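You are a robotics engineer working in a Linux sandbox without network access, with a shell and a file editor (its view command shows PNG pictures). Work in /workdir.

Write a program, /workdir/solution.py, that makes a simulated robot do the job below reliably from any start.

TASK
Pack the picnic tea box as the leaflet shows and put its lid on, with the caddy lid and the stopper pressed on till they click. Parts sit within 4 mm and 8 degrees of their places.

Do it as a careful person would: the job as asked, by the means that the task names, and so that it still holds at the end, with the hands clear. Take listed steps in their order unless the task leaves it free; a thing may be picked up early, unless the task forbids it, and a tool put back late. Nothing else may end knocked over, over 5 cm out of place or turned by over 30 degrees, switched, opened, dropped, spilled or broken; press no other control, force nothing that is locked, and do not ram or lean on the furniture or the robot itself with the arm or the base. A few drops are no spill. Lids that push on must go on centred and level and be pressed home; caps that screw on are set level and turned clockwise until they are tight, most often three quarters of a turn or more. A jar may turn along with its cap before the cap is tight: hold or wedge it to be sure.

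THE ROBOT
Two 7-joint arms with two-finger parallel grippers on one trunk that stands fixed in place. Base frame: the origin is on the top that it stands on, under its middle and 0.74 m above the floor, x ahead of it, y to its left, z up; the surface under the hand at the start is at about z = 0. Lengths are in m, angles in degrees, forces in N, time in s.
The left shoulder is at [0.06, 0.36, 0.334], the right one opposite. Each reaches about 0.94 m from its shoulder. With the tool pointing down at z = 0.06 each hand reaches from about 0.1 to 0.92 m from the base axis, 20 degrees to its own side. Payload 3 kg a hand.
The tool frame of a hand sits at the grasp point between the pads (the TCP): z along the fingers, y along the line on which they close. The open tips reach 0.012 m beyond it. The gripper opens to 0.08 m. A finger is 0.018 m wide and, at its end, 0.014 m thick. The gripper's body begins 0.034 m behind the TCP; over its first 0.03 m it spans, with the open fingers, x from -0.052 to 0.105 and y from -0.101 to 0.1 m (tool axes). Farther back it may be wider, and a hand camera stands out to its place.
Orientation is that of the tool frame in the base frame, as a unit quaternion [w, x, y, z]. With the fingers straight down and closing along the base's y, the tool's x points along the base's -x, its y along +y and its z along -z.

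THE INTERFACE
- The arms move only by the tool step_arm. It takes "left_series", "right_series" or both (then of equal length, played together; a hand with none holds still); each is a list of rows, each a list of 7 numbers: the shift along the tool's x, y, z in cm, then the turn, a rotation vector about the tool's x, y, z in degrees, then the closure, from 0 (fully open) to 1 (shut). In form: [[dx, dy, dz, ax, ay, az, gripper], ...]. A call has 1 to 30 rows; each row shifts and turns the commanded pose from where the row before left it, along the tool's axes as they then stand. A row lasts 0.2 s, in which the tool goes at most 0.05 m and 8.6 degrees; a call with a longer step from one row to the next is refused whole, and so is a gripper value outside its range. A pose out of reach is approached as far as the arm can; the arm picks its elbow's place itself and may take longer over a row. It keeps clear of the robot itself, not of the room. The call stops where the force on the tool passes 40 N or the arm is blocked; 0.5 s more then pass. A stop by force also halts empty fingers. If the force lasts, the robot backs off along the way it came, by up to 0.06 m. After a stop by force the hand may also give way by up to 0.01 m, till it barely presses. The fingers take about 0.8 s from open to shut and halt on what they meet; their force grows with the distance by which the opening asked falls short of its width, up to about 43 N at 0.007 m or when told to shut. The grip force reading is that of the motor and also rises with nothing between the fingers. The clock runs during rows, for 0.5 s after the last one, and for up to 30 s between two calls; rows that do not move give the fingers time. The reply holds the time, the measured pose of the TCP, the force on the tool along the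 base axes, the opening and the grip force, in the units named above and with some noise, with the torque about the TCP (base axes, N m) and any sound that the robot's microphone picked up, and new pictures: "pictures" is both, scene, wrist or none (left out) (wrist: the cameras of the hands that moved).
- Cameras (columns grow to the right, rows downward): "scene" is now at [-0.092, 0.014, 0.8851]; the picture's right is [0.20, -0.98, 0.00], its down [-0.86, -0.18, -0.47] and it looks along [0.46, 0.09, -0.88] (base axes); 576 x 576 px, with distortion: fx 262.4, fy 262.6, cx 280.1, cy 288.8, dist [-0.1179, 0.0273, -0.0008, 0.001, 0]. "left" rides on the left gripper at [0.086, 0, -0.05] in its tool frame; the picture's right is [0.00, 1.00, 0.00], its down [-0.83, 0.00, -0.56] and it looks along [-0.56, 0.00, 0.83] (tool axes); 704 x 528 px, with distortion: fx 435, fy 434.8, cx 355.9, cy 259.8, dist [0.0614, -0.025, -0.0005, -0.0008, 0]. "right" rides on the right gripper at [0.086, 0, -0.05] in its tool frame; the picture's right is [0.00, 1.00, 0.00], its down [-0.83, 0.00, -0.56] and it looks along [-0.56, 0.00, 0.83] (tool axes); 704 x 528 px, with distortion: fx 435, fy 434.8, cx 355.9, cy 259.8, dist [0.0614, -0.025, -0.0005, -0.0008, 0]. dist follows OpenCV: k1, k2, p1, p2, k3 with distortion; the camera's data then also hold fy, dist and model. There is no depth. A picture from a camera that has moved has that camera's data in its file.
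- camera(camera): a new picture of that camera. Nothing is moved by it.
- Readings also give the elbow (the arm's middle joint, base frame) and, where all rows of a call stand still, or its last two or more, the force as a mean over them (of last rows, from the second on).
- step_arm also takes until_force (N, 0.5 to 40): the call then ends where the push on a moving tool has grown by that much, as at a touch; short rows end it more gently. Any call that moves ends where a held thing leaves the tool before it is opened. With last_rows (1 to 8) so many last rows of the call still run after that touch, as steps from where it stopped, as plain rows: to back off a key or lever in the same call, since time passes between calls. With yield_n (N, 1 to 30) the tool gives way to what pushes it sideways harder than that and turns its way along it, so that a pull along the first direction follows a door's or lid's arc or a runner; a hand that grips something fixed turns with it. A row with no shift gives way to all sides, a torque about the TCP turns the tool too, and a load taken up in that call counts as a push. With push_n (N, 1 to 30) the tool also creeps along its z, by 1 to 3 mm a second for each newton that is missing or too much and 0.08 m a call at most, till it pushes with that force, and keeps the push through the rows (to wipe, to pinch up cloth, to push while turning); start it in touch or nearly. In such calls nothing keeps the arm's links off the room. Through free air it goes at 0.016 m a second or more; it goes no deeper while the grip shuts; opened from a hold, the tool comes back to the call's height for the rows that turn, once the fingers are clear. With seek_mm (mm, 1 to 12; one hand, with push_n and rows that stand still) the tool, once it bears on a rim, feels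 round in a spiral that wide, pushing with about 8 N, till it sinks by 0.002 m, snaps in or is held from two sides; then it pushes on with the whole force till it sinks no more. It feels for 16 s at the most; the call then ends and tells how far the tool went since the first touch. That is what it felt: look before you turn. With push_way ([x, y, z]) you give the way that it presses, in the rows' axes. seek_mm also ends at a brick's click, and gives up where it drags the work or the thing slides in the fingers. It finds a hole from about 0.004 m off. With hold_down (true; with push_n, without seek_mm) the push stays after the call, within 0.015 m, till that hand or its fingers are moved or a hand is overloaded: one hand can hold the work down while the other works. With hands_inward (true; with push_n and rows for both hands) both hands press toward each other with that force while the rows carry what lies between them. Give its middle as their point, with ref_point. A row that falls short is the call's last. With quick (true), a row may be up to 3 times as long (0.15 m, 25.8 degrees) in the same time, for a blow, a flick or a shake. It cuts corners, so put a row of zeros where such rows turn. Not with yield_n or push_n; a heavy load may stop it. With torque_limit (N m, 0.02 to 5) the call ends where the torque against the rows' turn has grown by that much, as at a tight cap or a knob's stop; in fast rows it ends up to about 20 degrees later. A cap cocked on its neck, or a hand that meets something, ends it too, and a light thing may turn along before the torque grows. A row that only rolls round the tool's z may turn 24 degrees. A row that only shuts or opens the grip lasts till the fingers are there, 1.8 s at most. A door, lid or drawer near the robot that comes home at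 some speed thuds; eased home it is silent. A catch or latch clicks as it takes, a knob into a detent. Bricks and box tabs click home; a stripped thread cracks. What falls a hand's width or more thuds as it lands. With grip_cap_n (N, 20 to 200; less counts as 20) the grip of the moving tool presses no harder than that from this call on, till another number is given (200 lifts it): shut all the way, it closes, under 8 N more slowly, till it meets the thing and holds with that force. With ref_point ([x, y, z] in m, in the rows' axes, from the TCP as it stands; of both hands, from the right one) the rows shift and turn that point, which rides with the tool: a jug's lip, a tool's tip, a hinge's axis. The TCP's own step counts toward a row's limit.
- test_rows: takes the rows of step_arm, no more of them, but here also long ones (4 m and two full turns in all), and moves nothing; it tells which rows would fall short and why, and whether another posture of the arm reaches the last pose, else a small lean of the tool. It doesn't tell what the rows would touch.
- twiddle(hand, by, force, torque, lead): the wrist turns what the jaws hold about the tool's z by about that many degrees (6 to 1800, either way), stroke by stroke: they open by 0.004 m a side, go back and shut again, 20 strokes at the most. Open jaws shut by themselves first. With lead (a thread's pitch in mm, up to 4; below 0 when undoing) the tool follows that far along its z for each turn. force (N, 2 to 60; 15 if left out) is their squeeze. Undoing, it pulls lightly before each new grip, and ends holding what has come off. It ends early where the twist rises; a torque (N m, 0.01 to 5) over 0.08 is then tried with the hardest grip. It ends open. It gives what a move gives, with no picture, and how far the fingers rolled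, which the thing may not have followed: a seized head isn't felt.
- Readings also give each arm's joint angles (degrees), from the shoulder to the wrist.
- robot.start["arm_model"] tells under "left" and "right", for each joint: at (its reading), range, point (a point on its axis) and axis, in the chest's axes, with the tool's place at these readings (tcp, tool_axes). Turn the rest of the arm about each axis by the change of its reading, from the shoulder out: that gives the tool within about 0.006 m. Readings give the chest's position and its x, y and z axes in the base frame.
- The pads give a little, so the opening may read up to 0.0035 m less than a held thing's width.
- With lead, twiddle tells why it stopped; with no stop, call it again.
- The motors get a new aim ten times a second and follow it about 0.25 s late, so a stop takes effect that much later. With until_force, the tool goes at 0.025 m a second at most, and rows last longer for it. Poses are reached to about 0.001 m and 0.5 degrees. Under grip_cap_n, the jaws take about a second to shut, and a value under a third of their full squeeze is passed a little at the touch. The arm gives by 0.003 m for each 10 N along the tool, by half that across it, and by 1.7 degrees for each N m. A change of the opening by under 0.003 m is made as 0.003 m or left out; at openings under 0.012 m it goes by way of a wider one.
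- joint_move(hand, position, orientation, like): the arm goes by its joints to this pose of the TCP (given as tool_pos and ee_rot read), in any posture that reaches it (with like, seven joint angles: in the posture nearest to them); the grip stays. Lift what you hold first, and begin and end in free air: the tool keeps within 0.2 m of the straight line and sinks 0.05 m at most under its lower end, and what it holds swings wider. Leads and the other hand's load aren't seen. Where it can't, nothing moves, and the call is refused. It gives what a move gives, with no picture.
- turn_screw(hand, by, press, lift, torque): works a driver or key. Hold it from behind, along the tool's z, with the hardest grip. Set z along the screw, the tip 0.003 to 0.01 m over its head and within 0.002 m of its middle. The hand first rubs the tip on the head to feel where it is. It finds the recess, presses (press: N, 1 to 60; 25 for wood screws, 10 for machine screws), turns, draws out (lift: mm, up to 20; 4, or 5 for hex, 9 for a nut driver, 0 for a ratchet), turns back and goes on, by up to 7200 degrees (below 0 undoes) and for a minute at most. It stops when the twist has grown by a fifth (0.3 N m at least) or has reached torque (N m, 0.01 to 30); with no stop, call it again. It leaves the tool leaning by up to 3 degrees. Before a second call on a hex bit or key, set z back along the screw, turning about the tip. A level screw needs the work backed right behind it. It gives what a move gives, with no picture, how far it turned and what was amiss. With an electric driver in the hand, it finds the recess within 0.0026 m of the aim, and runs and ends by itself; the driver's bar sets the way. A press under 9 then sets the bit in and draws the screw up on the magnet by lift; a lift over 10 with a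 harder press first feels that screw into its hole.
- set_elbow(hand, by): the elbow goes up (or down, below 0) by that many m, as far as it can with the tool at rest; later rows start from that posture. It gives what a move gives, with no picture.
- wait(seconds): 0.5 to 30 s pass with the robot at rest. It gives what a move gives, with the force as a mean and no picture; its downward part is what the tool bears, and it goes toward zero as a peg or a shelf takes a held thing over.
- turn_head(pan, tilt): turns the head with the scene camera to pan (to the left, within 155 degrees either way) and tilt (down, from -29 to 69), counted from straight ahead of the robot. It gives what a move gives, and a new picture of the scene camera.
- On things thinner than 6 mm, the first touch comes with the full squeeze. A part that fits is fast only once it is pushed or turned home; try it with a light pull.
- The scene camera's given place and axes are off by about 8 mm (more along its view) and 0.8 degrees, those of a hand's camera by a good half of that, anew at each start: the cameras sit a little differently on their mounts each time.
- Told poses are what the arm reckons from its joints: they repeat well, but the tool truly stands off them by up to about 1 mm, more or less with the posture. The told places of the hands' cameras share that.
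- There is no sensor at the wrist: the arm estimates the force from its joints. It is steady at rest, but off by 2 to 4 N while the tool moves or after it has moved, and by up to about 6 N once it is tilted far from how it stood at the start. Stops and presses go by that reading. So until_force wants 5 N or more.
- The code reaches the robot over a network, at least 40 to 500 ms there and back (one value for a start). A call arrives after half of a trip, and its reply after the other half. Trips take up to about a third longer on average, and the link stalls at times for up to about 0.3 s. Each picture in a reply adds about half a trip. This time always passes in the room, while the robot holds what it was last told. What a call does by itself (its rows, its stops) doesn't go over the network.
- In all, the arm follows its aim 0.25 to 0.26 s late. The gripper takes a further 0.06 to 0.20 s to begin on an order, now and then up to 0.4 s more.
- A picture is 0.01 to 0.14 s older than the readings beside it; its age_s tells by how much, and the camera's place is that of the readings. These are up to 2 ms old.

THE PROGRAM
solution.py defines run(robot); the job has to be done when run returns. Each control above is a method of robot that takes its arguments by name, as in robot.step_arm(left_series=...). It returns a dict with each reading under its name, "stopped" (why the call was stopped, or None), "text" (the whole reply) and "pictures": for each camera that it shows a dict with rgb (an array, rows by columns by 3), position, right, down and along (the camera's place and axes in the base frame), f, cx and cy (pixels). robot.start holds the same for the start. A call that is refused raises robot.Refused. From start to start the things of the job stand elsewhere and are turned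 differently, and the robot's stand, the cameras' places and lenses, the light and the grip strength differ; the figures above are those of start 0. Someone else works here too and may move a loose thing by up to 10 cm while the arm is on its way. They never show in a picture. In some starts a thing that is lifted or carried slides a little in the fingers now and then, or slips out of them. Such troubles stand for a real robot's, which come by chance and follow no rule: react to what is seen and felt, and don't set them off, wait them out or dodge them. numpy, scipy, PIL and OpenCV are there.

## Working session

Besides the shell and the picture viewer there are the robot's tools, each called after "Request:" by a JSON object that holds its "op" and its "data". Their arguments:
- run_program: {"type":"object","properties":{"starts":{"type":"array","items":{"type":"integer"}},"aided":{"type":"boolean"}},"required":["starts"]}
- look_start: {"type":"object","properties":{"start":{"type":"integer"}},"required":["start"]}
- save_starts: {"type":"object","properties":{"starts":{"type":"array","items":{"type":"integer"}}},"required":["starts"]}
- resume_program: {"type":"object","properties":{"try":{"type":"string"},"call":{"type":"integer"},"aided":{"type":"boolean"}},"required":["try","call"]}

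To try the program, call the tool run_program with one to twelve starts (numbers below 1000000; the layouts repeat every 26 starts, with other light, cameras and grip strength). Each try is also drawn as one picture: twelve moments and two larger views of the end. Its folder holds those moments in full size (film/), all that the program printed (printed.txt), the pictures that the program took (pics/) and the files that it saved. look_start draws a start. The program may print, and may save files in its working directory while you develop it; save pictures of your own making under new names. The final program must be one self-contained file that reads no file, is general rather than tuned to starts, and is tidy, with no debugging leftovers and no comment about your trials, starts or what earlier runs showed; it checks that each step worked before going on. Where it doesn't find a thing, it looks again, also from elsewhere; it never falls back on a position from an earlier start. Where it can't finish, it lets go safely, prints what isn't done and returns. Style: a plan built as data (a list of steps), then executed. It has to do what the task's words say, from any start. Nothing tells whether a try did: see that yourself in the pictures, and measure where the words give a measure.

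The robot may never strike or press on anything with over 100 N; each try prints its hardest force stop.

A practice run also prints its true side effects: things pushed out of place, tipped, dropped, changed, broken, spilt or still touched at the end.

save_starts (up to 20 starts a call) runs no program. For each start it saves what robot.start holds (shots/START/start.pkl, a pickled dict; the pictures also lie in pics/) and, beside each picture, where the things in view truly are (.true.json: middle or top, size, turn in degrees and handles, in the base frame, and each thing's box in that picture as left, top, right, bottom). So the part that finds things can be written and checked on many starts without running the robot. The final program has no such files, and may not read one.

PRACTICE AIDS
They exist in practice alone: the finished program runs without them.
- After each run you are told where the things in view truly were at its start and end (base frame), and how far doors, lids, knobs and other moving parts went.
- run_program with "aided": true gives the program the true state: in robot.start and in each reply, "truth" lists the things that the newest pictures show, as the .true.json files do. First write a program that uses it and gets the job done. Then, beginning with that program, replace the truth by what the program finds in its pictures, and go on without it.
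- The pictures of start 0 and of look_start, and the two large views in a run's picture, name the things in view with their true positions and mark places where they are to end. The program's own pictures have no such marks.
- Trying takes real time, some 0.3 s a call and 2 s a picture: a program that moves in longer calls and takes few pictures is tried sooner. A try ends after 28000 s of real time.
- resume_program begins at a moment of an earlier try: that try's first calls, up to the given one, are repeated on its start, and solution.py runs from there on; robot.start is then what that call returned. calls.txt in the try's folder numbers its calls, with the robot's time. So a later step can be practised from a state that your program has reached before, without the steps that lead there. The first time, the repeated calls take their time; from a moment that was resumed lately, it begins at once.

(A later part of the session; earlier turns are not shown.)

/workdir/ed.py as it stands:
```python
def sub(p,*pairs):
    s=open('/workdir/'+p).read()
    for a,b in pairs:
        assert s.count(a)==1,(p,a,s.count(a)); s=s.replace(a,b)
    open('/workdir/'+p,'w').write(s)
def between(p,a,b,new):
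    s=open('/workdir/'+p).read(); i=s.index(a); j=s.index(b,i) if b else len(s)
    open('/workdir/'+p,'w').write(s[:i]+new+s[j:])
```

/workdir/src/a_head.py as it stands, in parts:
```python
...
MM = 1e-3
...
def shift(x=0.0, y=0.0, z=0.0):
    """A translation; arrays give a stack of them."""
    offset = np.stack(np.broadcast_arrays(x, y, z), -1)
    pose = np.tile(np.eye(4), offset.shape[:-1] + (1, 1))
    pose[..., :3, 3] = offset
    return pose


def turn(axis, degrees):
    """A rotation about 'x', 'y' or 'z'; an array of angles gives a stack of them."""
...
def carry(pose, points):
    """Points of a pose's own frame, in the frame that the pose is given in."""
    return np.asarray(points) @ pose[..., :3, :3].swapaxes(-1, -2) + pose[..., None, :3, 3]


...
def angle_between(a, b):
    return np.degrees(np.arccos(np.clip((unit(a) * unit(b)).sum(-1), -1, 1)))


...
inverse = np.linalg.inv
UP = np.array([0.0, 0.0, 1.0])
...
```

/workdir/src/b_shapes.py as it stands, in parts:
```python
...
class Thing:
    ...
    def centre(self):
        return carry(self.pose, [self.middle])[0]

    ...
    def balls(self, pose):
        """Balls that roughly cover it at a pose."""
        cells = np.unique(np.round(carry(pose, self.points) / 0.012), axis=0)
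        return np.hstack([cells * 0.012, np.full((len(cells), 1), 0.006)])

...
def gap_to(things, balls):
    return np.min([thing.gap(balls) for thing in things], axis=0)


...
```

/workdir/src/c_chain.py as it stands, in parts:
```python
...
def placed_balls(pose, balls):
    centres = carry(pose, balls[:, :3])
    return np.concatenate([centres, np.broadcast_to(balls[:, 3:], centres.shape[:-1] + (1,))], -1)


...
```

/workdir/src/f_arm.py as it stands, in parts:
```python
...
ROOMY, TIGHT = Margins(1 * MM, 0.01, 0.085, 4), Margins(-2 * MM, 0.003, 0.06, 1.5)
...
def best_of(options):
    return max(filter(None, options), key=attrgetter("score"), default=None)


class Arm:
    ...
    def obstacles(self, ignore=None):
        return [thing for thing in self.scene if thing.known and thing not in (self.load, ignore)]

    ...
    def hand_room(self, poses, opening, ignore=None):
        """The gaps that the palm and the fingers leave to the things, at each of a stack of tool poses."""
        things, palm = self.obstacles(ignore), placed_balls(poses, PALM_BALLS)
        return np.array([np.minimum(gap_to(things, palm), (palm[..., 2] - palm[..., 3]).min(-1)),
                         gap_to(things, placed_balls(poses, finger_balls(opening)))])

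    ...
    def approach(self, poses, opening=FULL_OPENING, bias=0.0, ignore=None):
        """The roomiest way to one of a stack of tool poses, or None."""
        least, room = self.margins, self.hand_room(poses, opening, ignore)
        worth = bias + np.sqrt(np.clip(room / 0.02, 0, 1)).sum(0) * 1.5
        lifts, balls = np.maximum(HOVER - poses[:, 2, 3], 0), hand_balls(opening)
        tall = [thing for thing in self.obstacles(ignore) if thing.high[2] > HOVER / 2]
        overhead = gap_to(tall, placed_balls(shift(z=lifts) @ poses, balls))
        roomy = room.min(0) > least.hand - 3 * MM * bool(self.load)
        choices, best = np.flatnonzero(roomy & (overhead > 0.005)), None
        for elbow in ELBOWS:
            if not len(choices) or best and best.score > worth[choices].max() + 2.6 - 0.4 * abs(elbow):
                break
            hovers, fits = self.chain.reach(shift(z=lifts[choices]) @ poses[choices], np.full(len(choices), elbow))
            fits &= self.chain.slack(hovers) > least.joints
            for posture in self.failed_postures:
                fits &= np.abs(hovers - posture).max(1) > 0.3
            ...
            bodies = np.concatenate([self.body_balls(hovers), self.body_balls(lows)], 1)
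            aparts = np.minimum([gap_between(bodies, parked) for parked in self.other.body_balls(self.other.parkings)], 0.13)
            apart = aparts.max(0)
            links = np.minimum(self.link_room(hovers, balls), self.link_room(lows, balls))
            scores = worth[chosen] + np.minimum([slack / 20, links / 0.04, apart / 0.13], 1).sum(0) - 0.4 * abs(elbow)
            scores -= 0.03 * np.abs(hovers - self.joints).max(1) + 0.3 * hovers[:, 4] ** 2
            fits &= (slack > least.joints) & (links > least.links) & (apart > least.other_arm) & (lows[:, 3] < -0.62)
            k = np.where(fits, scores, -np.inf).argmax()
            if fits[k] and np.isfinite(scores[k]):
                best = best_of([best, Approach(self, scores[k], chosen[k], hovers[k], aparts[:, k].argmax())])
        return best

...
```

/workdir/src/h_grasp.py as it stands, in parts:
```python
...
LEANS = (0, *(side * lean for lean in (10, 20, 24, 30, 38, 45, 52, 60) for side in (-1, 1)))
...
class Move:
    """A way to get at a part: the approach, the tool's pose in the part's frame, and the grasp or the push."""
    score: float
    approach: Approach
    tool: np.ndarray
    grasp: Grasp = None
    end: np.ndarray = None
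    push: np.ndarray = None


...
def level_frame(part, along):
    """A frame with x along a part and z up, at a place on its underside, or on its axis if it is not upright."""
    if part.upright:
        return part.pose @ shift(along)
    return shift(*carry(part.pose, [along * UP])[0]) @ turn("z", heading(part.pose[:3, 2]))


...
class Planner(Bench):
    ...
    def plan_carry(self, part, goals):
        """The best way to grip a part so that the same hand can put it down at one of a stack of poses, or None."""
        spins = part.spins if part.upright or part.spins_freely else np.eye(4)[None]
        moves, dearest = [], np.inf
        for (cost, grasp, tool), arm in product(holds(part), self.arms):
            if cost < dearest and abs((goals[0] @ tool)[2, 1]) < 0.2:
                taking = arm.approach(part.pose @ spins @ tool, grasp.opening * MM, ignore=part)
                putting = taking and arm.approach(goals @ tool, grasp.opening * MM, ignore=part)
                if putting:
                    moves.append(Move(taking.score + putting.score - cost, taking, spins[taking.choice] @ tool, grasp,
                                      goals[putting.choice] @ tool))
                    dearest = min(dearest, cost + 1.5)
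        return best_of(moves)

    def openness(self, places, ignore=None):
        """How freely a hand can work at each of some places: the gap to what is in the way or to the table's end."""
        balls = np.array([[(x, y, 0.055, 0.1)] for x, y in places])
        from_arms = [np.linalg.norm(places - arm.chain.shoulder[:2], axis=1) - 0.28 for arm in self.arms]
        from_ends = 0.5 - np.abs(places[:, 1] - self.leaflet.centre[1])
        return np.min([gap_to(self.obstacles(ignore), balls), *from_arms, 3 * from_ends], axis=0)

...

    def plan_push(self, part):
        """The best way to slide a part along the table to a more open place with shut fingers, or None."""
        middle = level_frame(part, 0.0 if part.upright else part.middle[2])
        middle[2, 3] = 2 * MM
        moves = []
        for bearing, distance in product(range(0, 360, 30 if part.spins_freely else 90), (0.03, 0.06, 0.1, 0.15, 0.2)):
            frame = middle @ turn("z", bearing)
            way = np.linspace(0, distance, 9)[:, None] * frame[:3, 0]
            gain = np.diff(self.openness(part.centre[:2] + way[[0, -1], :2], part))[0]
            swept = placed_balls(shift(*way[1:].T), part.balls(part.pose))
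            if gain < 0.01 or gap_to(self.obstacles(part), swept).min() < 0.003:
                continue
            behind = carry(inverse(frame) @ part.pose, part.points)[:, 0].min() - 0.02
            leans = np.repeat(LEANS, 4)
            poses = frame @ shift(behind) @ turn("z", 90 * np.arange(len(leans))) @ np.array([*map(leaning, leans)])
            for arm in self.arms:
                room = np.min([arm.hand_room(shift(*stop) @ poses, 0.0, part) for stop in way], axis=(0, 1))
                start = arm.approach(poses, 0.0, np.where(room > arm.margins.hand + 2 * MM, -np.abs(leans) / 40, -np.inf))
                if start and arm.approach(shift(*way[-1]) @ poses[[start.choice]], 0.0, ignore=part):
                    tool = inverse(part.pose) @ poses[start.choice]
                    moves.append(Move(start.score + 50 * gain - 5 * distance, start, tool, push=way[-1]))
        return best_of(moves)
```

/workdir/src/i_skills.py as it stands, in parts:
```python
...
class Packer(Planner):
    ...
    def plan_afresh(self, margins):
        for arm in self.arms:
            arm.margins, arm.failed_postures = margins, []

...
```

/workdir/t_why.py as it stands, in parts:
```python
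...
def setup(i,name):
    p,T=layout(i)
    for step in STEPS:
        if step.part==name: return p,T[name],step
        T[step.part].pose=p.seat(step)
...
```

```bash
cd /workdir; export OMP_NUM_THREADS=1; python - <<'E'
from ed import *
between('src/h_grasp.py',"    def plan_push(",None,'''    def ways_out(self, part):
        """Clear ways along the table to more open places: a frame behind the part, points on the way, and the gain."""
        middle = level_frame(part, 0.0 if part.upright else part.middle[2])
        middle[2, 3] = 2 * MM
        for bearing, distance in product(range(0, 360, 30 if part.spins_freely else 90), (0.03, 0.06, 0.1, 0.15, 0.2)):
            frame = middle @ turn("z", bearing)
            way = np.linspace(0, distance, 9)[:, None] * frame[:3, 0]
            gain = np.diff(self.openness(part.centre[:2] + way[[0, -1], :2], part))[0]
            swept = placed_balls(shift(*way[1:].T), part.balls(part.pose))
            if gain > 0.01 and gap_to(self.obstacles(part), swept).min() > 0.003:
                behind = carry(inverse(frame) @ part.pose, part.points)[:, 0].min() - 0.02
                yield frame @ shift(behind), way, gain - 0.1 * distance

    def plan_push(self, part, opening):
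        """The best way to slide a part to a more open place, with shut fingers or one of the open ones, or None."""
        aside = opening and opening / 2 + 7 * MM
        yaws, leans, sides = np.array(list(product(range(0, 360, 90), LEANS, {aside, -aside}))).T
        tools = turn("z", yaws) @ shift(y=sides) @ np.array([*map(leaning, leans)])
        moves = []
        for (frame, way, gain), arm in product(self.ways_out(part), self.arms):
            poses = frame @ tools
            room = np.min([arm.hand_room(shift(*stop) @ poses, opening, part) for stop in way], axis=(0, 1))
            start = arm.approach(poses, opening, np.where(room > arm.margins.hand + 2 * MM, -np.abs(leans) / 40, -np.inf))
            if start and arm.approach(shift(*way[-1]) @ poses[[start.choice]], opening, ignore=part):
                tool = inverse(part.pose) @ poses[start.choice]
                moves.append(Move(start.score + 50 * gain, start, tool, opening, push=way[-1]))
        return best_of(moves)
''')
sub('src/h_grasp.py',("""    tool: np.ndarray
    grasp: Grasp = None""","""    tool: np.ndarray
    opening: float
    grasp: Grasp = None"""),
("""                taking = arm.approach(part.pose @ spins @ tool, grasp.opening * MM, ignore=part)
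                putting = taking and arm.approach(goals @ tool, grasp.opening * MM, ignore=part)
                if putting:
                    moves.append(Move(taking.score + putting.score - cost, taking, spins[taking.choice] @ tool, grasp,
                                      goals[putting.choice] @ tool))
""","""                opening = grasp.opening * MM
                taking = arm.approach(part.pose @ spins @ tool, opening, ignore=part)
                putting = taking and arm.approach(goals @ tool, opening, ignore=part)
                if putting:
                    moves.append(Move(taking.score + putting.score - cost, taking, spins[taking.choice] @ tool, opening,
                                      grasp, goals[putting.choice] @ tool))
"""))
sub('src/f_arm.py',("roomy = room.min(0) > least.hand - 3 * MM * bool(self.load)","roomy = np.isfinite(worth) & (room.min(0) > least.hand - 3 * MM * bool(self.load))"),
("if fits[k] and np.isfinite(scores[k]):","if fits[k]:"))
E
cat > t_tmp.py <<'E'
from t_why import *
for i,n in ((14,'caddy lid'),(2,'stopper'),(1,'lid')):
  p,part,step=setup(i,n)
  for mg in (ROOMY,TIGHT):
    p.plan_afresh(mg)
    for op in (0.0,0.08):
        t=time.time(); m=p.plan_push(part,op); print(i,mg is TIGHT,op,m and (m.approach.arm.name,m.push,'lean %.0f'%angle_between((part.pose@m.tool)[:3,2],-UP),(part.pose@m.tool)[:3,3],m.score),round(time.time()-t),flush=True)
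E
python t_tmp.py
```

```text
14 False 0.0 None 10
14 False 0.08 None 18
14 True 0.0 None 11
14 True 0.08 None 19
2 False 0.0 None 0
2 False 0.08 None 0
2 True 0.0 None 0
2 True 0.08 None 0
1 False 0.0 None 4
1 False 0.08 None 4
1 True 0.0 None 4
1 True 0.08 ('right', array([0.18, 0.08, 0.  ]), 'lean 38', array([0.04, 0.08, 0.02]), np.float64(6.201310602558529)) 5
```

```bash
cd /workdir && ls && wc -l src/*.py && cat src/a_head.py src/b_shapes.py
```

```text
bak
build.py
ctx
d7
data.py
dev_log.py
dev_probe.py
dev_truth.py
ed.py
ex6.py
fake.py
kin0.py
lay.py
lg
lib0.py
meas.py
meas2.py
meas4.py
mont.py
old
pics
runs
rv.py
shots
solution.py
src
start0
t1.py
t2.py
t3.py
t4.py
t_cal.py
t_cal2.py
t_cal3.py
t_find.py
t_fing.py
t_fing2.py
t_hold.py
t_looks.py
t_looks2.py
t_pal.py
t_plan.py
t_prof.py
t_prof2.py
t_see.py
t_tmp.py
t_why.py
tmp
vis.py
   94 src/a_head.py
  185 src/b_shapes.py
  121 src/c_chain.py
  176 src/e_vision.py
   86 src/e_zfind.py
  260 src/f_arm.py
  123 src/g_bench.py
  134 src/h_grasp.py
  310 src/i_skills.py
   27 src/j_plan.py
 1516 total
"""Packs the picnic tea box in the order of its leaflet and puts the lid on.

The parts are found with the hand cameras, by fitting solid models of them to the pictures.
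Hand, grasp and arm posture are chosen for each part from what is in reach and clear.
Poses are 4 x 4 matrices in the base frame; lengths are in m and angles in degrees, except
for joint angles (radians) and the tables that are marked as being in mm.
"""
import re
from collections import Counter
from contextlib import contextmanager, suppress
from copy import copy
from dataclasses import dataclass
from itertools import accumulate, product
from operator import attrgetter, itemgetter

import cv2
import numpy as np
from scipy.ndimage import gaussian_filter1d
from scipy.optimize import least_squares
from scipy.spatial.transform import Rotation

MM = 1e-3


class Setback(Exception):
    """Something did not work out; the step may be tried again."""


class Lost(Setback):
    """A thing is not where it was thought to be."""

    def __init__(self, thing, message):
        super().__init__(message)
        self.thing = thing


# ---------------------------------------------------------------- poses

def shift(x=0.0, y=0.0, z=0.0):
    """A translation; arrays give a stack of them."""
    offset = np.stack(np.broadcast_arrays(x, y, z), -1)
    pose = np.tile(np.eye(4), offset.shape[:-1] + (1, 1))
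    pose[..., :3, 3] = offset
    return pose


def turn(axis, degrees):
    """A rotation about 'x', 'y' or 'z'; an array of angles gives a stack of them."""
    angle = np.radians(degrees)
    i, j = {"x": (1, 2), "y": (2, 0), "z": (0, 1)}[axis]
    pose = np.tile(np.eye(4), np.shape(angle) + (1, 1))
    pose[..., i, i] = pose[..., j, j] = np.cos(angle)
    pose[..., j, i] = np.sin(angle)
    pose[..., i, j] = -np.sin(angle)
    return pose


def twist(offsets):
    """The small motion given by a translation and a rotation vector (radians)."""
    pose = shift(*offsets[:3])
    pose[:3, :3] = cv2.Rodrigues(np.asarray(offsets[3:6], float))[0]
    return pose


def rotation_vector(pose):
    return Rotation.from_matrix(pose[..., :3, :3]).as_rotvec()


def carry(pose, points):
    """Points of a pose's own frame, in the frame that the pose is given in."""
    return np.asarray(points) @ pose[..., :3, :3].swapaxes(-1, -2) + pose[..., None, :3, 3]


def unit(vectors):
    return vectors / np.maximum(np.linalg.norm(vectors, axis=-1, keepdims=True), 1e-12)


def angle_between(a, b):
    return np.degrees(np.arccos(np.clip((unit(a) * unit(b)).sum(-1), -1, 1)))


def heading(vector):
    return np.degrees(np.arctan2(vector[..., 1], vector[..., 0]))


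def about(point, motion):
    """A motion made about the given point instead of the origin."""
    return shift(*point) @ motion @ shift(*-np.asarray(point))


inverse = np.linalg.inv
UP = np.array([0.0, 0.0, 1.0])
FINGERS_DOWN = turn("y", 180)



# ---------------------------------------------------------------- the things and their shapes

# What each material looks like from above, beside a table of the first colour.
COLOURS = {"table": (85, 59, 41), "wood": (195, 162, 122), "bamboo": (190, 155, 95), "tines": (112, 85, 48),
           "glaze": (145, 125, 98), "clay": (48, 30, 20), "brown": (62, 24, 11), "dark": (8, 6, 5),
           "handle": (64, 36, 25), "purple": (30, 15, 28), "recess": (70, 48, 30), "red": (122, 19, 15),
           "green": (92, 125, 52), "blue": (72, 90, 115), "white": (245, 235, 232),
           "pad": (42, 40, 42), "plate": (235, 235, 235), "shank": (200, 200, 200)}
MATERIALS = list(COLOURS)
OF_THE_HAND = MATERIALS.index("pad")


class Loft:
    """A body with a round or many-sided section, stretched along its x by twice `stretch` (mm).

    Its profile has rows (radius, height, material from here on), in mm, and runs from the middle
    of the underside up the outside to the middle of the top or of the hollow.
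    """

    def __init__(self, profile, sides=36, stretch=0.0, at=np.eye(4)):
        self.profile = np.array([row[:2] for row in profile]) * MM
        self.sides, self.stretch, self.at = sides, stretch * MM, at
        angles = (np.arange(sides) + 0.5) * 2 * np.pi / sides
        ways = np.stack([np.cos(angles), np.sin(angles), 0 * angles], 1) / np.cos(np.pi / sides)
        rings = carry(at, [r * ways + np.sign(ways) * [self.stretch, 0, 0] + z * UP for r, z in self.profile])
        after = np.roll(rings, -1, 1)
        self.quads = np.stack([rings[:-1], after[:-1], after[1:], rings[1:]], 2).reshape(-1, 4, 3)
        self.spacing = np.clip(np.linalg.norm(np.ptp(rings, axis=(0, 1))) / 20, 2 * MM, 5 * MM)
        bands = list(accumulate(profile[:-1], lambda last, row: row[2] if row[2:] else last, initial=""))
        self.materials = np.repeat([MATERIALS.index(name) for name in bands[1:]], sides)
        faces = np.arange(len(self.quads)).reshape(-1, sides)
        self.edges = [(self.quads[a, 2], self.quads[a, corner], a, b)
                      for corner, own, next_to in ((1, faces, np.roll(faces, -1, 1)), (3, faces[:-1], faces[1:]))
                      for a, b in zip(own.ravel(), next_to.ravel())]

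    def gap(self, points):
        """The points' distances from the body, below zero inside it."""
        x, y, z = carry(inverse(self.at), points).T
        radius = np.maximum(np.abs(x) - self.stretch, np.abs(y)) if self.sides == 4 else np.hypot(x, y)
        r, z = radius[:, None] - self.profile[:-1, 0], z[:, None] - self.profile[:-1, 1]
        dr, dz = np.diff(self.profile, axis=0).T
        share = np.clip((r * dr + z * dz) / (dr * dr + dz * dz), 0, 1)
        crossings = ((z > 0) != (z > dz)) & ((r * dz - z * dr) * dz < 0)
        return np.hypot(r - share * dr, z - share * dz).min(1) * np.where(crossings.sum(1) % 2, -1, 1)


def slab(length, width, foot, top, material, at=np.eye(4)):
    return Loft([(0, foot, material), (width / 2, foot), (width / 2, top), (0, top)], 4, (length - width) / 2, at)


def spot(x, y, z, radius, material):
    return Loft([(radius, z, material), (radius, z + 0.1), (0, z + 0.1)], at=shift(x * MM, y * MM))


class Thing:
    """A rigid thing with its lofts, its pose (the last one, while it is not known) and what rides on it.

    It looks the same when it is turned about its z by any of `spins`, and can rest at any of `tilts`.
    """
    FAR = 0.05

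    def __init__(self, name, *lofts, spins=(0,), tilts=(0,), pose=None):
        self.name, self.lofts, self.spins, self.tilts = name, lofts, turn("z", np.array(spins, float)), tilts
        self.pose, self.known = pose, pose is not None
        self.holder, self.riders = None, []
        self.quads = np.vstack([loft.quads for loft in lofts])
        self.materials = np.hstack([loft.materials for loft in lofts])
        self.normals = unit(np.cross(self.quads[:, 2] - self.quads[:, 0], self.quads[:, 3] - self.quads[:, 1]))
        firsts = accumulate((len(loft.quads) for loft in lofts), initial=0)
        marks = [(a + (b - a) * (k + 0.5) / count, unit(b - a), (first + face, first + neighbour))
                 for loft, first in zip(lofts, firsts) for a, b, face, neighbour in loft.edges
                 for count in [int(np.ceil(np.linalg.norm(b - a) / loft.spacing))] for k in range(count)]
        self.points, self.tangents, self.sides = map(np.array, zip(*marks))
        self.low, self.high = self.quads.min((0, 1)), self.quads.max((0, 1))
        self.middle, self.size = (self.low + self.high) / 2, np.linalg.norm(self.high - self.low)

    def __str__(self):
        return self.name

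    @property
    def centre(self):
        return carry(self.pose, [self.middle])[0]

    @property
    def upright(self):
        return self.pose[2, 2] > 0.9

    @property
    def spins_freely(self):
        return abs(self.pose[2, 2]) > 0.9 and len(self.spins) == len(ROUND)

    def heights(self, pose):
        """The heights of its lowest and highest points at a pose."""
        heights = carry(pose, self.points)[:, 2]
        return heights.min(), heights.max()

    def at(self, pose):
        """A stand-in for it at another pose."""
        twin = copy(self)
        twin.pose = pose
        return twin

    def move(self, pose, known=True):
        for rider in self.riders:
            rider.move(pose @ inverse(self.pose) @ rider.pose, known)
        self.pose, self.known = pose, known

    def ride(self, holder):
        """From now on it moves with a holder, or with none."""
        if self.holder:
            self.holder.riders.remove(self)
        if holder:
            holder.riders.append(self)
        self.holder = holder

    def rests(self, tilts):
        """Its poses on the table at the given tilts, in steps of yaw, with its middle over the origin."""
        poses = [turn("z", yaw) @ turn("y", tilt) @ shift(*-self.middle) for tilt in tilts
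                 for yaw in range(0, 360 if tilt % 180 else 360 // len(self.spins), 10 if self.size > 0.16 else 30)]
        return [shift(z=-self.heights(pose)[0]) @ pose for pose in poses]

    def balls(self, pose):
        """Balls that roughly cover it at a pose."""
        cells = np.unique(np.round(carry(pose, self.points) / 0.012), axis=0)
        return np.hstack([cells * 0.012, np.full((len(cells), 1), 0.006)])

    def gap(self, balls):
        """The least gap to a set of balls (or to each of a stack of sets), FAR at most."""
        points, radii = carry(inverse(self.pose), balls[..., :3]), balls[..., 3]
        near = (np.abs(points - self.middle) - self.high + self.middle).max(-1) < radii + self.FAR
        gaps = np.full(radii.shape, self.FAR)
        gaps[near] = np.min([loft.gap(points[near]) for loft in self.lofts], axis=0) - radii[near]
        return gaps.min(-1)


def gap_to(things, balls):
    return np.min([thing.gap(balls) for thing in things], axis=0)


ROUND, BOTH_WAYS = range(0, 360, 15), (0, 180)
BOX_FLOOR = 7
BOWL_SEAT, TUBE_SEAT, FLASK_SEAT = (-40, 0), (58, 31), (58, -29)


def catalogue():
    """All that stands on the table, each with its origin in the middle of its underside."""
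    along_x = shift(0, 0, 7.5 * MM) @ turn("y", 90)
    plug = [(0, 0, "wood"), (62, 0), (62, 6), (70, 6)]
    things = [
        Thing("box", Loft([(0, 0, "wood"), (70, 0), (70, 92), (63, 92), (63, 14, "purple"), (0, 14)], 4, 32.5),
              spot(*BOWL_SEAT, 14, 24, "recess"), spot(*TUBE_SEAT, 14, 20, "recess"),
              spot(*FLASK_SEAT, 14, 21, "recess")),
        Thing("lid", Loft(plug + [(70, 14), (0, 14)], 4, 32.5), slab(79, 13, 14, 33.6, "handle"), spins=BOTH_WAYS),
        Thing("tray", Loft(plug + [(70, 38), (63, 38), (63, 10), (0, 10)], 4, 32.5),
              *[slab(13.6, 8, 10, 20, "purple", shift(x * MM, y * MM) @ turn("z", 90))
                for x, y in product((-60, 60), (-15, 15))], spins=BOTH_WAYS),
        Thing("bowl", Loft([(0, 0, "clay"), (24.5, 0), (24.5, 6), (36, 11), (44.5, 21), (49, 35), (50.6, 56.5),
                            (49, 58.5, "glaze"), (47.5, 57.5), (46.7, 55), (45.5, 38), (41, 24), (34, 17), (23, 16),
                            (0, 16)]), spins=ROUND),
        Thing("scoop case", Loft([(0, -80, "bamboo"), (7.6, -80), (7.6, -47, "purple"), (7.6, -43, "bamboo"),
                                  (7.6, 43, "purple"), (7.6, 47, "bamboo"), (7.6, 80), (0, 80)], 8, at=along_x),
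              spins=BOTH_WAYS),
        Thing("stand", slab(44, 44, 0, 18, "wood"), spot(0, 0, 18, 6.5, "dark"), spins=range(0, 360, 90)),
        Thing("caddy", Loft([(0, 0, "red"), (19, 0), (22, 5.5), (23.2, 31), (22, 33), (20, 33.8, "dark"), (20, 40.3),
                             (18, 44), (17.2, 41, "green"), (0, 41)]), spins=ROUND, tilts=(0, 90, 180)),
        Thing("caddy lid", Loft([(0, 0, "red"), (23, 0), (23, 10), (21.1, 17), (0, 18.7)]), spins=ROUND),
        Thing("flask", Loft([(0, 0, "blue"), (18.3, 0), (19.5, 8), (20.9, 29.5), (17.9, 38.8), (10.5, 43.5), (10.5, 56.3),
                             (7.3, 56.3), (6.3, 54.2, "dark"), (6, 40), (0, 40)]), spins=ROUND, tilts=(0, 90)),
        Thing("whisk", Loft([(0, 0, "tines"), (13, 0), (15, 7), (15, 18), (10.2, 35.6, "clay"), (10.2, 39),
                             (8.6, 39.5, "bamboo"), (8.6, 73), (7.8, 74.5), (0, 74.5)]), spins=ROUND, tilts=(0, 97)),
        Thing("tube", Loft([(0, 0, "brown"), (20.2, 0), (20.2, 58.4, "table"), (18.1, 58.4, "dark"), (18.1, 3), (0, 3)]),
              spins=ROUND, tilts=(0, 90, 180)),
        Thing("stopper", Loft([(0, 0, "bamboo"), (4, 0), (5.7, 2), (5.7, 11), (8.5, 11), (8.5, 14.6, "red"),
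                               (8.5, 16.4, "bamboo"), (8.5, 26), (6, 29), (0, 29)]), spins=ROUND, tilts=(90,)),
        Thing("leaflet", slab(420, 297, -4, 0, "white", turn("x", 64) @ shift(0, 0.1485)))]
    return {thing.name: thing for thing in things}


def fixtures():
    """The wall behind the table and the mast of the head."""
    return [Thing("wall", slab(2400, 100, 0, 1200, "table"), pose=shift(0.79) @ turn("z", 90)),
            Thing("mast", slab(150, 80, 0, 160, "pad"), pose=shift(-0.06)),
            Thing("pole", slab(100, 100, 0, 1000, "pad"), pose=shift(-0.09))]
```

```bash
cd /workdir && cat src/c_chain.py src/f_arm.py
```

```text
# ---------------------------------------------------------------- the arms' geometry

LINKS = [turn("x", tip) @ shift(a, 0, d) for a, d, tip in
         [(0, 0, 0), (0, 0, -90), (0, 0.316, 90), (0.0825, 0, 90), (-0.0825, 0.384, -90), (0, 0, 90),
          (0.088, 0, 90)]]
TOOL = shift(0, 0, 0.207) @ turn("z", 180)

# Balls (x, y, z, radius; mm) that cover links 1 to 6, each in its link's frame.
LINK_BALLS = [np.array(balls) * MM for balls in (
    [(0, 0, -120, 60), (0, -40, -70, 55), (0, -30, 0, 60), (0, -80, 0, 58)],
    [(0, 0, 30, 60), (0, 0, 80, 58), (0, -70, 40, 55), (0, -120, 0, 60), (0, -170, 0, 60)],
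    [(0, 0, -100, 60), (40, 30, -40, 58), (80, 60, 0, 55), (80, 20, 0, 55)],
    [(0, 0, 20, 55), (0, 0, 60, 55), (-45, 40, 30, 58), (-80, 100, 0, 58)],
    [(0, 0, -220, 58), (0, 40, -180, 48), (0, 80, -130, 32), (0, 90, -80, 32), (0, 85, 0, 48), (0, 35, 0, 50)],
    [(0, 0, 5, 50), (45, 10, 0, 50), (88, 35, 0, 48), (88, -15, 0, 48)])]
UPPER_ARM, FOREARM, WRIST = slice(0, 9), slice(15, 20), slice(20, None)

# The gripper's body, the case on its back and its camera, in the tool frame.
PALM_BALLS = MM * np.array(
    [(x, y, -42, 8) for x in (-13, 13) for y in np.linspace(-94, 94, 15)]
    + [(x, y, -78, 20) for x in (-11, 11) for y in np.linspace(-84, 84, 7)]
    + [(-44, y, z, 9) for y in (-22, 0, 22) for z in (-55, -75)]
    + [(0, 0, -125, 47), (0, 65, -115, 30), (0, -65, -115, 30), (96, 0, -66, 21), (60, 0, -83, 12)])


def finger_balls(opening):
    finger = MM * np.array([(-4, 7, 7, 5), (4, 7, 7, 5), (0, 7, -2, 9), (0, 15, -22, 11)])
    finger[:, 1] += opening / 2
    return np.vstack([finger, finger * [1, -1, 1, 1]])


def hand_balls(opening):
    return np.vstack([PALM_BALLS, finger_balls(opening)])


def placed_balls(pose, balls):
    centres = carry(pose, balls[:, :3])
    return np.concatenate([centres, np.broadcast_to(balls[:, 3:], centres.shape[:-1] + (1,))], -1)


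def gap_between(balls, others):
    """The least gap between two sets of balls."""
    a, b = balls[..., :3], others[..., :3]
    squares = (a * a).sum(-1)[..., None] + (b * b).sum(-1)[..., None, :] - 2 * a @ b.swapaxes(-1, -2)
    return (np.sqrt(np.maximum(squares, 0)) - balls[..., 3:] - others[..., None, :, 3]).min((-1, -2))


class Chain:
    """Kinematics of one arm. Its joint vectors count alike for both arms; readings are mirrored."""

    def __init__(self, model, chest):
        self.side = np.sign(model["axis"][0][2])
        self.shoulder = np.add(chest, model["point"][0])
        self.signs = np.array([self.side, 1, self.side, -1, self.side, -1, self.side])
        self.zeros = np.array([0, 0, 0, 0, 0, 180.0, 0])
        self.low, self.high = np.sort(self.joints(np.transpose(model["range"])), axis=0)
        self.foot = Thing("foot", Loft([(0, 0, "white"), (74, 0), (74, 70), (62, 80), (62, 200), (0, 200)], 16),
                          slab(180, 140, 0, 110, "white", shift(-0.085) @ turn("z", 90)),
                          slab(200, 170, 0, 20, "white", shift(-0.07) @ turn("z", 90)),
                          pose=shift(*self.shoulder[:2]))

    def joints(self, readings):
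        return np.radians(self.signs * readings + self.zeros)

    def readings(self, joints):
        return (np.degrees(joints) - self.zeros) * self.signs

    def frames(self, joints):
        """The frames of the seven links and of the tool."""
        frames = [shift(*self.shoulder)]
        for k, link in enumerate(LINKS):
            frames.append(frames[-1] @ link @ turn("z", np.degrees(joints[..., k])))
        return np.stack(frames[1:] + [frames[-1] @ TOOL], -3)

    def tool(self, joints):
        return self.frames(joints)[..., 7, :, :]

    def balls(self, joints):
        frames = self.frames(joints)
        return np.concatenate([placed_balls(frames[..., k, :, :], balls) for k, balls in enumerate(LINK_BALLS)], -2)

    def slack(self, joints):
        """Degrees left to the nearest joint's end."""
        return np.degrees(np.minimum(joints - self.low, self.high - joints).min(-1))

    def follow(self, poses, joints, rounds=8, keep_elbow=False):
        """Joint vectors for a stack of poses, close to the given ones, and which of them fit."""
        joints = joints.copy()
        for _ in range(rounds):
            frames = self.frames(joints)
            tool, axes = frames[:, 7], frames[:, :7, :3, 2]
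            spin = rotation_vector(poses[:, :3, :3] @ tool[:, :3, :3].swapaxes(1, 2))
            error = np.hstack([poses[:, :3, 3] - tool[:, :3, 3], 0.3 * spin])
            rates = np.dstack([np.cross(axes, tool[:, None, :3, 3] - frames[:, :7, :3, 3]), 0.3 * axes])
            if keep_elbow:
                rates[:, 2] = 0
            step = (rates @ np.linalg.solve(rates.swapaxes(1, 2) @ rates + 1e-4 * np.eye(6), error[..., None]))[..., 0]
            joints += step / np.maximum(np.abs(step).max(1, keepdims=True) / 0.4, 1)
            joints[:, 3] = np.clip(joints[:, 3], -3.3, -0.5)
        return joints, np.linalg.norm(error, axis=1) < 0.5 * MM

    def reach(self, poses, elbow):
        """Joint vectors with the elbow up and swung aside by the given angles, and which of them fit."""
        way = poses[:, :3, 2]
        wrist = poses[:, :3, 3] - 0.207 * way - self.shoulder
        outward = unit(wrist * [1, 1, 0])
        across = np.cross(UP, outward)
        offset = unit(np.cross(way, across))
        wrist -= 0.088 * offset
        span = np.clip(np.linalg.norm(wrist, axis=1), 0.2, 0.7)
        lift = np.arctan2((wrist * outward).sum(1), wrist[:, 2]) - np.arccos((span ** 2 - 0.0476) / (0.6532 * span)) - 0.255
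        bend = np.arccos((0.261 - span ** 2) / 0.2566) - 3.608
        pitch = np.arctan2((way * outward).sum(1), -way[:, 2])
        roll = np.arctan2((poses[:, :3, 1] * offset).sum(1), -(poses[:, :3, 0] * offset).sum(1))
        guess = np.stack([np.radians(heading(outward)) - elbow * np.cos(lift), lift, elbow, bend, 0 * bend,
                          np.minimum(lift - bend + pitch, 3.0), roll], 1)
        joints, fits = self.follow(poses, guess, 16, keep_elbow=True)
        middle = (self.low + self.high) / 2
        return (joints - middle + np.pi) % (2 * np.pi) - np.pi + middle, fits



# ---------------------------------------------------------------- moving the arms

FULL_OPENING = 0.08
TIPS, TIP_EDGE = 0.0115, 0.009  # of the fingers, along the tool's z and x
GIVE = 0.3 * MM                 # of the arm, for each newton
HOVER = 0.2
ELBOWS = np.radians([0, 35, -35, 70, -70])


@dataclass
class Margins:
    """The least gaps that a plan may leave."""
    hand: float         # to the things
    links: float        # to the things and to each other
    other_arm: float
    joints: float       # to the ends of their ranges, in degrees


ROOMY, TIGHT = Margins(1 * MM, 0.01, 0.085, 4), Margins(-2 * MM, 0.003, 0.06, 1.5)


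@dataclass
class Approach:
    """A way for an arm to get to one of some tool poses: straight down from a posture that hovers over it."""
    arm: "Arm"
    score: float
    choice: int
    hover: np.ndarray
    parking: int        # of the other arm


def best_of(options):
    return max(filter(None, options), key=attrgetter("score"), default=None)


class Arm:
    """One arm with its gripper, its camera and what it holds."""

    def __init__(self, robot, name, scene):
        self.robot, self.name, self.scene = robot, name, scene
        self.chain = Chain(robot.start["arm_model"][name], robot.start["chest position"])
        self.parkings = np.radians([[-swing * self.chain.side, -10, 0, -120, 0, 110, 0] for swing in (125, 158)])
        self.other = None
        self.margins = ROOMY
        self.mount = np.eye(4)
        self.load, self.hold, self.grasp, self.origin = None, None, None, None
        self.heard_click = False
        self.asked = FULL_OPENING
        self.failed_postures = []
        self.read(robot.start)

    def read(self, reply):
        self.pose = shift(*reply[f"{self.name}_tool_pos"])
        self.pose[:3, :3] = Rotation.from_quat(np.roll(reply[f"{self.name}_ee_rot"], -1)).as_matrix()
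        self.joints = self.chain.joints(np.array(reply[f"{self.name}_joint angles"]))
        self.opening = reply[f"{self.name}_grip_width"]

    def call(self, control, **arguments):
        try:
            reply = control(**arguments)
        except self.robot.Refused as refusal:
            raise Setback(f"the {self.name} arm refused a move: {refusal}") from refusal
        self.read(reply)
        self.heard_click |= bool(re.search("heard:.*(snap|click)", reply["text"]))
        if self.load:
            self.load.move(self.pose @ self.hold)
            if self.opening < 0.8 * MM or "left the tool" in (reply["stopped"] or ""):
                load, self.load = self.load, None
                raise Lost(load, f"the {load} slipped out of the fingers")
        return reply

    @property
    def fingertips(self):
        """The middle of what comes down first when the fingers are shut."""
        return carry(self.pose, [(TIP_EDGE * np.clip(-20 * self.pose[2, 0], -1, 1), 0, TIPS)])[0]

    def picture(self):
        self.call(self.robot.wait, seconds=0.5)
        return Picture(self.robot.camera(camera=self.name)["pictures"][self.name], self)

    # -- straight moves

    def play(self, poses, **options):
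        """Takes the tool through a stack of poses, one for each row."""
        ways = inverse(np.array([self.pose, *poses[:-1]])) @ poses
        closure = np.full(len(poses), np.clip(1 - self.asked / FULL_OPENING, 0, 1))
        rows = np.column_stack([100 * ways[:, :3, 3], np.degrees(rotation_vector(ways)), closure])
        return self.call(self.robot.step_arm, **{f"{self.name}_series": rows.tolist()}, **options)

    def feel(self, pose, step, **options):
        """Goes straight toward a pose, at most `step` in a row, and tells whether it was stopped."""
        for _ in range(12):
            way = inverse(self.pose) @ pose
            offsets = np.r_[way[:3, 3], rotation_vector(way)]
            count = int(np.ceil(max(np.linalg.norm(offsets[:3]) / step, np.linalg.norm(offsets[3:]) / 0.09, 1)))
            poses = np.array([self.pose @ twist(offsets * (k + 1) / count) for k in range(min(count, 30))])
            stopped = bool(self.play(poses, **options)["stopped"])
            if stopped or count <= 30:
                break
        return stopped

    def glide(self, pose, step=0.02, **options):
        """Goes straight to a pose, through free air."""
        for _ in range(2):
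            stopped = self.feel(pose, step, **options)
            if np.linalg.norm((self.pose - pose)[:3, 3]) < 3 * MM:
                return
            if stopped:
                break
        raise Setback(f"the {self.name} hand fell short")

    def touch_down(self, depth):
        """Goes down slowly, by `depth` at most, till it bears."""
        self.feel(shift(z=-depth) @ self.pose, 1.5 * MM, until_force=6)

    def press(self, force):
        """Presses on what it bears on and eases off again, unless that has clicked; tells whether it has."""
        if not self.heard_click:
            goal = shift(z=-3 * MM - force * GIVE) @ self.pose
            if not self.feel(goal, MM, until_force=force):
                self.feel(shift(z=self.pose[2, 3] - goal[2, 3]) @ self.pose, 0.005)
        return self.heard_click

    def jiggle(self, radius):
        """Circles out and in again with a light push, so that the load finds its opening."""
        phase = np.pi * np.arange(1, 31) / 30
        circles = radius * np.sin(phase) * np.exp(8j * phase)
        sinking = shift(circles.real, circles.imag, -np.minimum(2 * phase, 1.2 + 0.5 * phase) * MM)
        turning = about(self.load.centre, turn("z", radius / MM / 4 * np.sin(5 * phase)))
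        self.play(sinking @ turning @ self.pose, until_force=16)

    def rise(self, height=HOVER):
        self.glide(shift(z=max(height - self.pose[2, 3], 0)) @ self.pose)

    def grip(self, opening):
        self.asked = opening
        self.play(self.pose[None])

    # -- clearance

    def obstacles(self, ignore=None):
        return [thing for thing in self.scene if thing.known and thing not in (self.load, ignore)]

    def body_balls(self, joints):
        hand = placed_balls(self.chain.tool(joints), hand_balls(FULL_OPENING))
        return np.concatenate([self.chain.balls(joints), hand], -2)

    def hand_room(self, poses, opening, ignore=None):
        """The gaps that the palm and the fingers leave to the things, at each of a stack of tool poses."""
        things, palm = self.obstacles(ignore), placed_balls(poses, PALM_BALLS)
        return np.array([np.minimum(gap_to(things, palm), (palm[..., 2] - palm[..., 3]).min(-1)),
                         gap_to(things, placed_balls(poses, finger_balls(opening)))])

    def link_room(self, joints, balls):
        """The gap that the links leave to the things, and the hand and the wrist to their own arm."""
        links, hand = self.chain.balls(joints), placed_balls(self.chain.tool(joints), balls)
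        far_end = np.concatenate([links[:, WRIST], hand], 1)
        return np.min([gap_to(self.obstacles(), links[:, 9:]), links[:, 9:, 2].min(1) - 0.06,
                       gap_between(far_end, links[:, UPPER_ARM]), gap_between(hand, links[:, FOREARM]) + 0.02], axis=0)

    def approach(self, poses, opening=FULL_OPENING, bias=0.0, ignore=None):
        """The roomiest way to one of a stack of tool poses, or None."""
        least, room = self.margins, self.hand_room(poses, opening, ignore)
        worth = bias + np.sqrt(np.clip(room / 0.02, 0, 1)).sum(0) * 1.5
        lifts, balls = np.maximum(HOVER - poses[:, 2, 3], 0), hand_balls(opening)
        tall = [thing for thing in self.obstacles(ignore) if thing.high[2] > HOVER / 2]
        overhead = gap_to(tall, placed_balls(shift(z=lifts) @ poses, balls))
        roomy = np.isfinite(worth) & (room.min(0) > least.hand - 3 * MM * bool(self.load))
        choices, best = np.flatnonzero(roomy & (overhead > 0.005)), None
        for elbow in ELBOWS:
            if not len(choices) or best and best.score > worth[choices].max() + 2.6 - 0.4 * abs(elbow):
                break
            hovers, fits = self.chain.reach(shift(z=lifts[choices]) @ poses[choices], np.full(len(choices), elbow))
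            fits &= self.chain.slack(hovers) > least.joints
            for posture in self.failed_postures:
                fits &= np.abs(hovers - posture).max(1) > 0.3
            chosen, hovers = choices[fits], hovers[fits]
            if not len(chosen):
                continue
            halfway, _ = self.chain.follow(shift(z=lifts[chosen] / 2) @ poses[chosen], hovers)
            lows, fits = self.chain.follow(poses[chosen], halfway)
            slack = np.minimum(self.chain.slack(hovers), self.chain.slack(lows))
            bodies = np.concatenate([self.body_balls(hovers), self.body_balls(lows)], 1)
            aparts = np.minimum([gap_between(bodies, parked) for parked in self.other.body_balls(self.other.parkings)], 0.13)
            apart = aparts.max(0)
            links = np.minimum(self.link_room(hovers, balls), self.link_room(lows, balls))
            scores = worth[chosen] + np.minimum([slack / 20, links / 0.04, apart / 0.13], 1).sum(0) - 0.4 * abs(elbow)
            scores -= 0.03 * np.abs(hovers - self.joints).max(1) + 0.3 * hovers[:, 4] ** 2
            fits &= (slack > least.joints) & (links > least.links) & (apart > least.other_arm) & (lows[:, 3] < -0.62)
            k = np.where(fits, scores, -np.inf).argmax()
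            if fits[k]:
                best = best_of([best, Approach(self, scores[k], chosen[k], hovers[k], aparts[:, k].argmax())])
        return best

    # -- moves by the joints

    def is_clear(self, start, goal):
        """Whether the straight way between two postures keeps clear, as far as its ends allow."""
        path = np.linspace(start, goal, 3 + int(np.abs(goal - start).max() / 0.04))
        balls = hand_balls(self.opening)
        if self.load:
            balls = np.vstack([balls, self.load.balls(self.hold)])
        tools = self.chain.tool(path)
        hand = placed_balls(tools, balls)
        whole = np.concatenate([self.chain.balls(path), hand], 1)
        rooms = [(gap_to(self.obstacles(), hand), 0.025), (self.link_room(path, balls), 0.025),
                 (gap_between(whole, self.other.body_balls(self.other.joints)), 0.07),
                 (hand[..., 2].min(1), 0.1), (tools[:, 2, 3] - tools[[0, -1], 2, 3].min() + 0.04, 0.0)]
        return all(room.min() > min(margin, 0.8 * room[0], 0.8 * room[-1]) - MM for room, margin in rooms)

    def route(self, goal):
        """Postures that lead to a goal: straight, by way of higher ones, or drawn in. None if none do."""
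        ends = np.array([self.joints, goal])
        raised, _ = self.chain.follow(shift(z=0.12) @ self.chain.tool(ends), ends)
        drawn_in = np.array([[end[0] + end[2] * np.cos(end[1]), -0.17, 0, -2.1, 0, 1.93, end[6]] for end in ends])
        detours = [[], raised[1:], raised[:1], raised, drawn_in[1:], drawn_in[:1], drawn_in,
                   [raised[0], *drawn_in], [*drawn_in, raised[1]], [raised[0], *drawn_in, raised[1]]]
        for detour in detours:
            stops = np.array([self.joints, *detour, goal])
            if (self.chain.slack(stops[1:]) > 1).all() and all(map(self.is_clear, stops, stops[1:])):
                return stops

    def travel(self, goal):
        """Goes to a posture if there is a clear way to it, and tells whether there was."""
        stops = self.route(goal)
        if stops is None:
            return False
        for start, end in zip(stops, stops[1:]):
            legs = int(np.ceil(np.abs(end - start)[:6].max() / 1.2 + 1e-6))
            for joints in np.linspace(start, end, legs + 1)[1:]:
                pose = self.chain.tool(joints)
                reply = self.call(self.robot.joint_move, hand=self.name, position=pose[:3, 3].tolist(),
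                                  orientation=np.roll(Rotation.from_matrix(pose[:3, :3]).as_quat(), 1).tolist(),
                                  like=self.chain.readings(joints).tolist())
                if reply["stopped"]:
                    raise Setback(f"the {self.name} arm was stopped on its way: {reply['stopped']}")
        return True

    def park(self, parking=0):
        goal = np.r_[self.parkings[parking, :6], self.joints[6]]
        return np.abs(goal - self.joints).max() < 0.15 or self.travel(goal)

    def hover(self, approach):
        """Sends the other arm out of the way and goes to the start of an approach."""
        with self.trying(approach):
            there = self.other.park(approach.parking) and self.travel(approach.hover)
            if not (there or self.park() and self.other.park(approach.parking) and self.travel(approach.hover)):
                raise Setback(f"the {self.name} arm found no clear way")

    @contextmanager
    def trying(self, approach):
        """Has later plans avoid an approach that ends in a setback of its own making."""
        try:
            yield
        except Setback as setback:
            if not isinstance(setback, Lost):
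                self.failed_postures.append(approach.hover)
            raise
```

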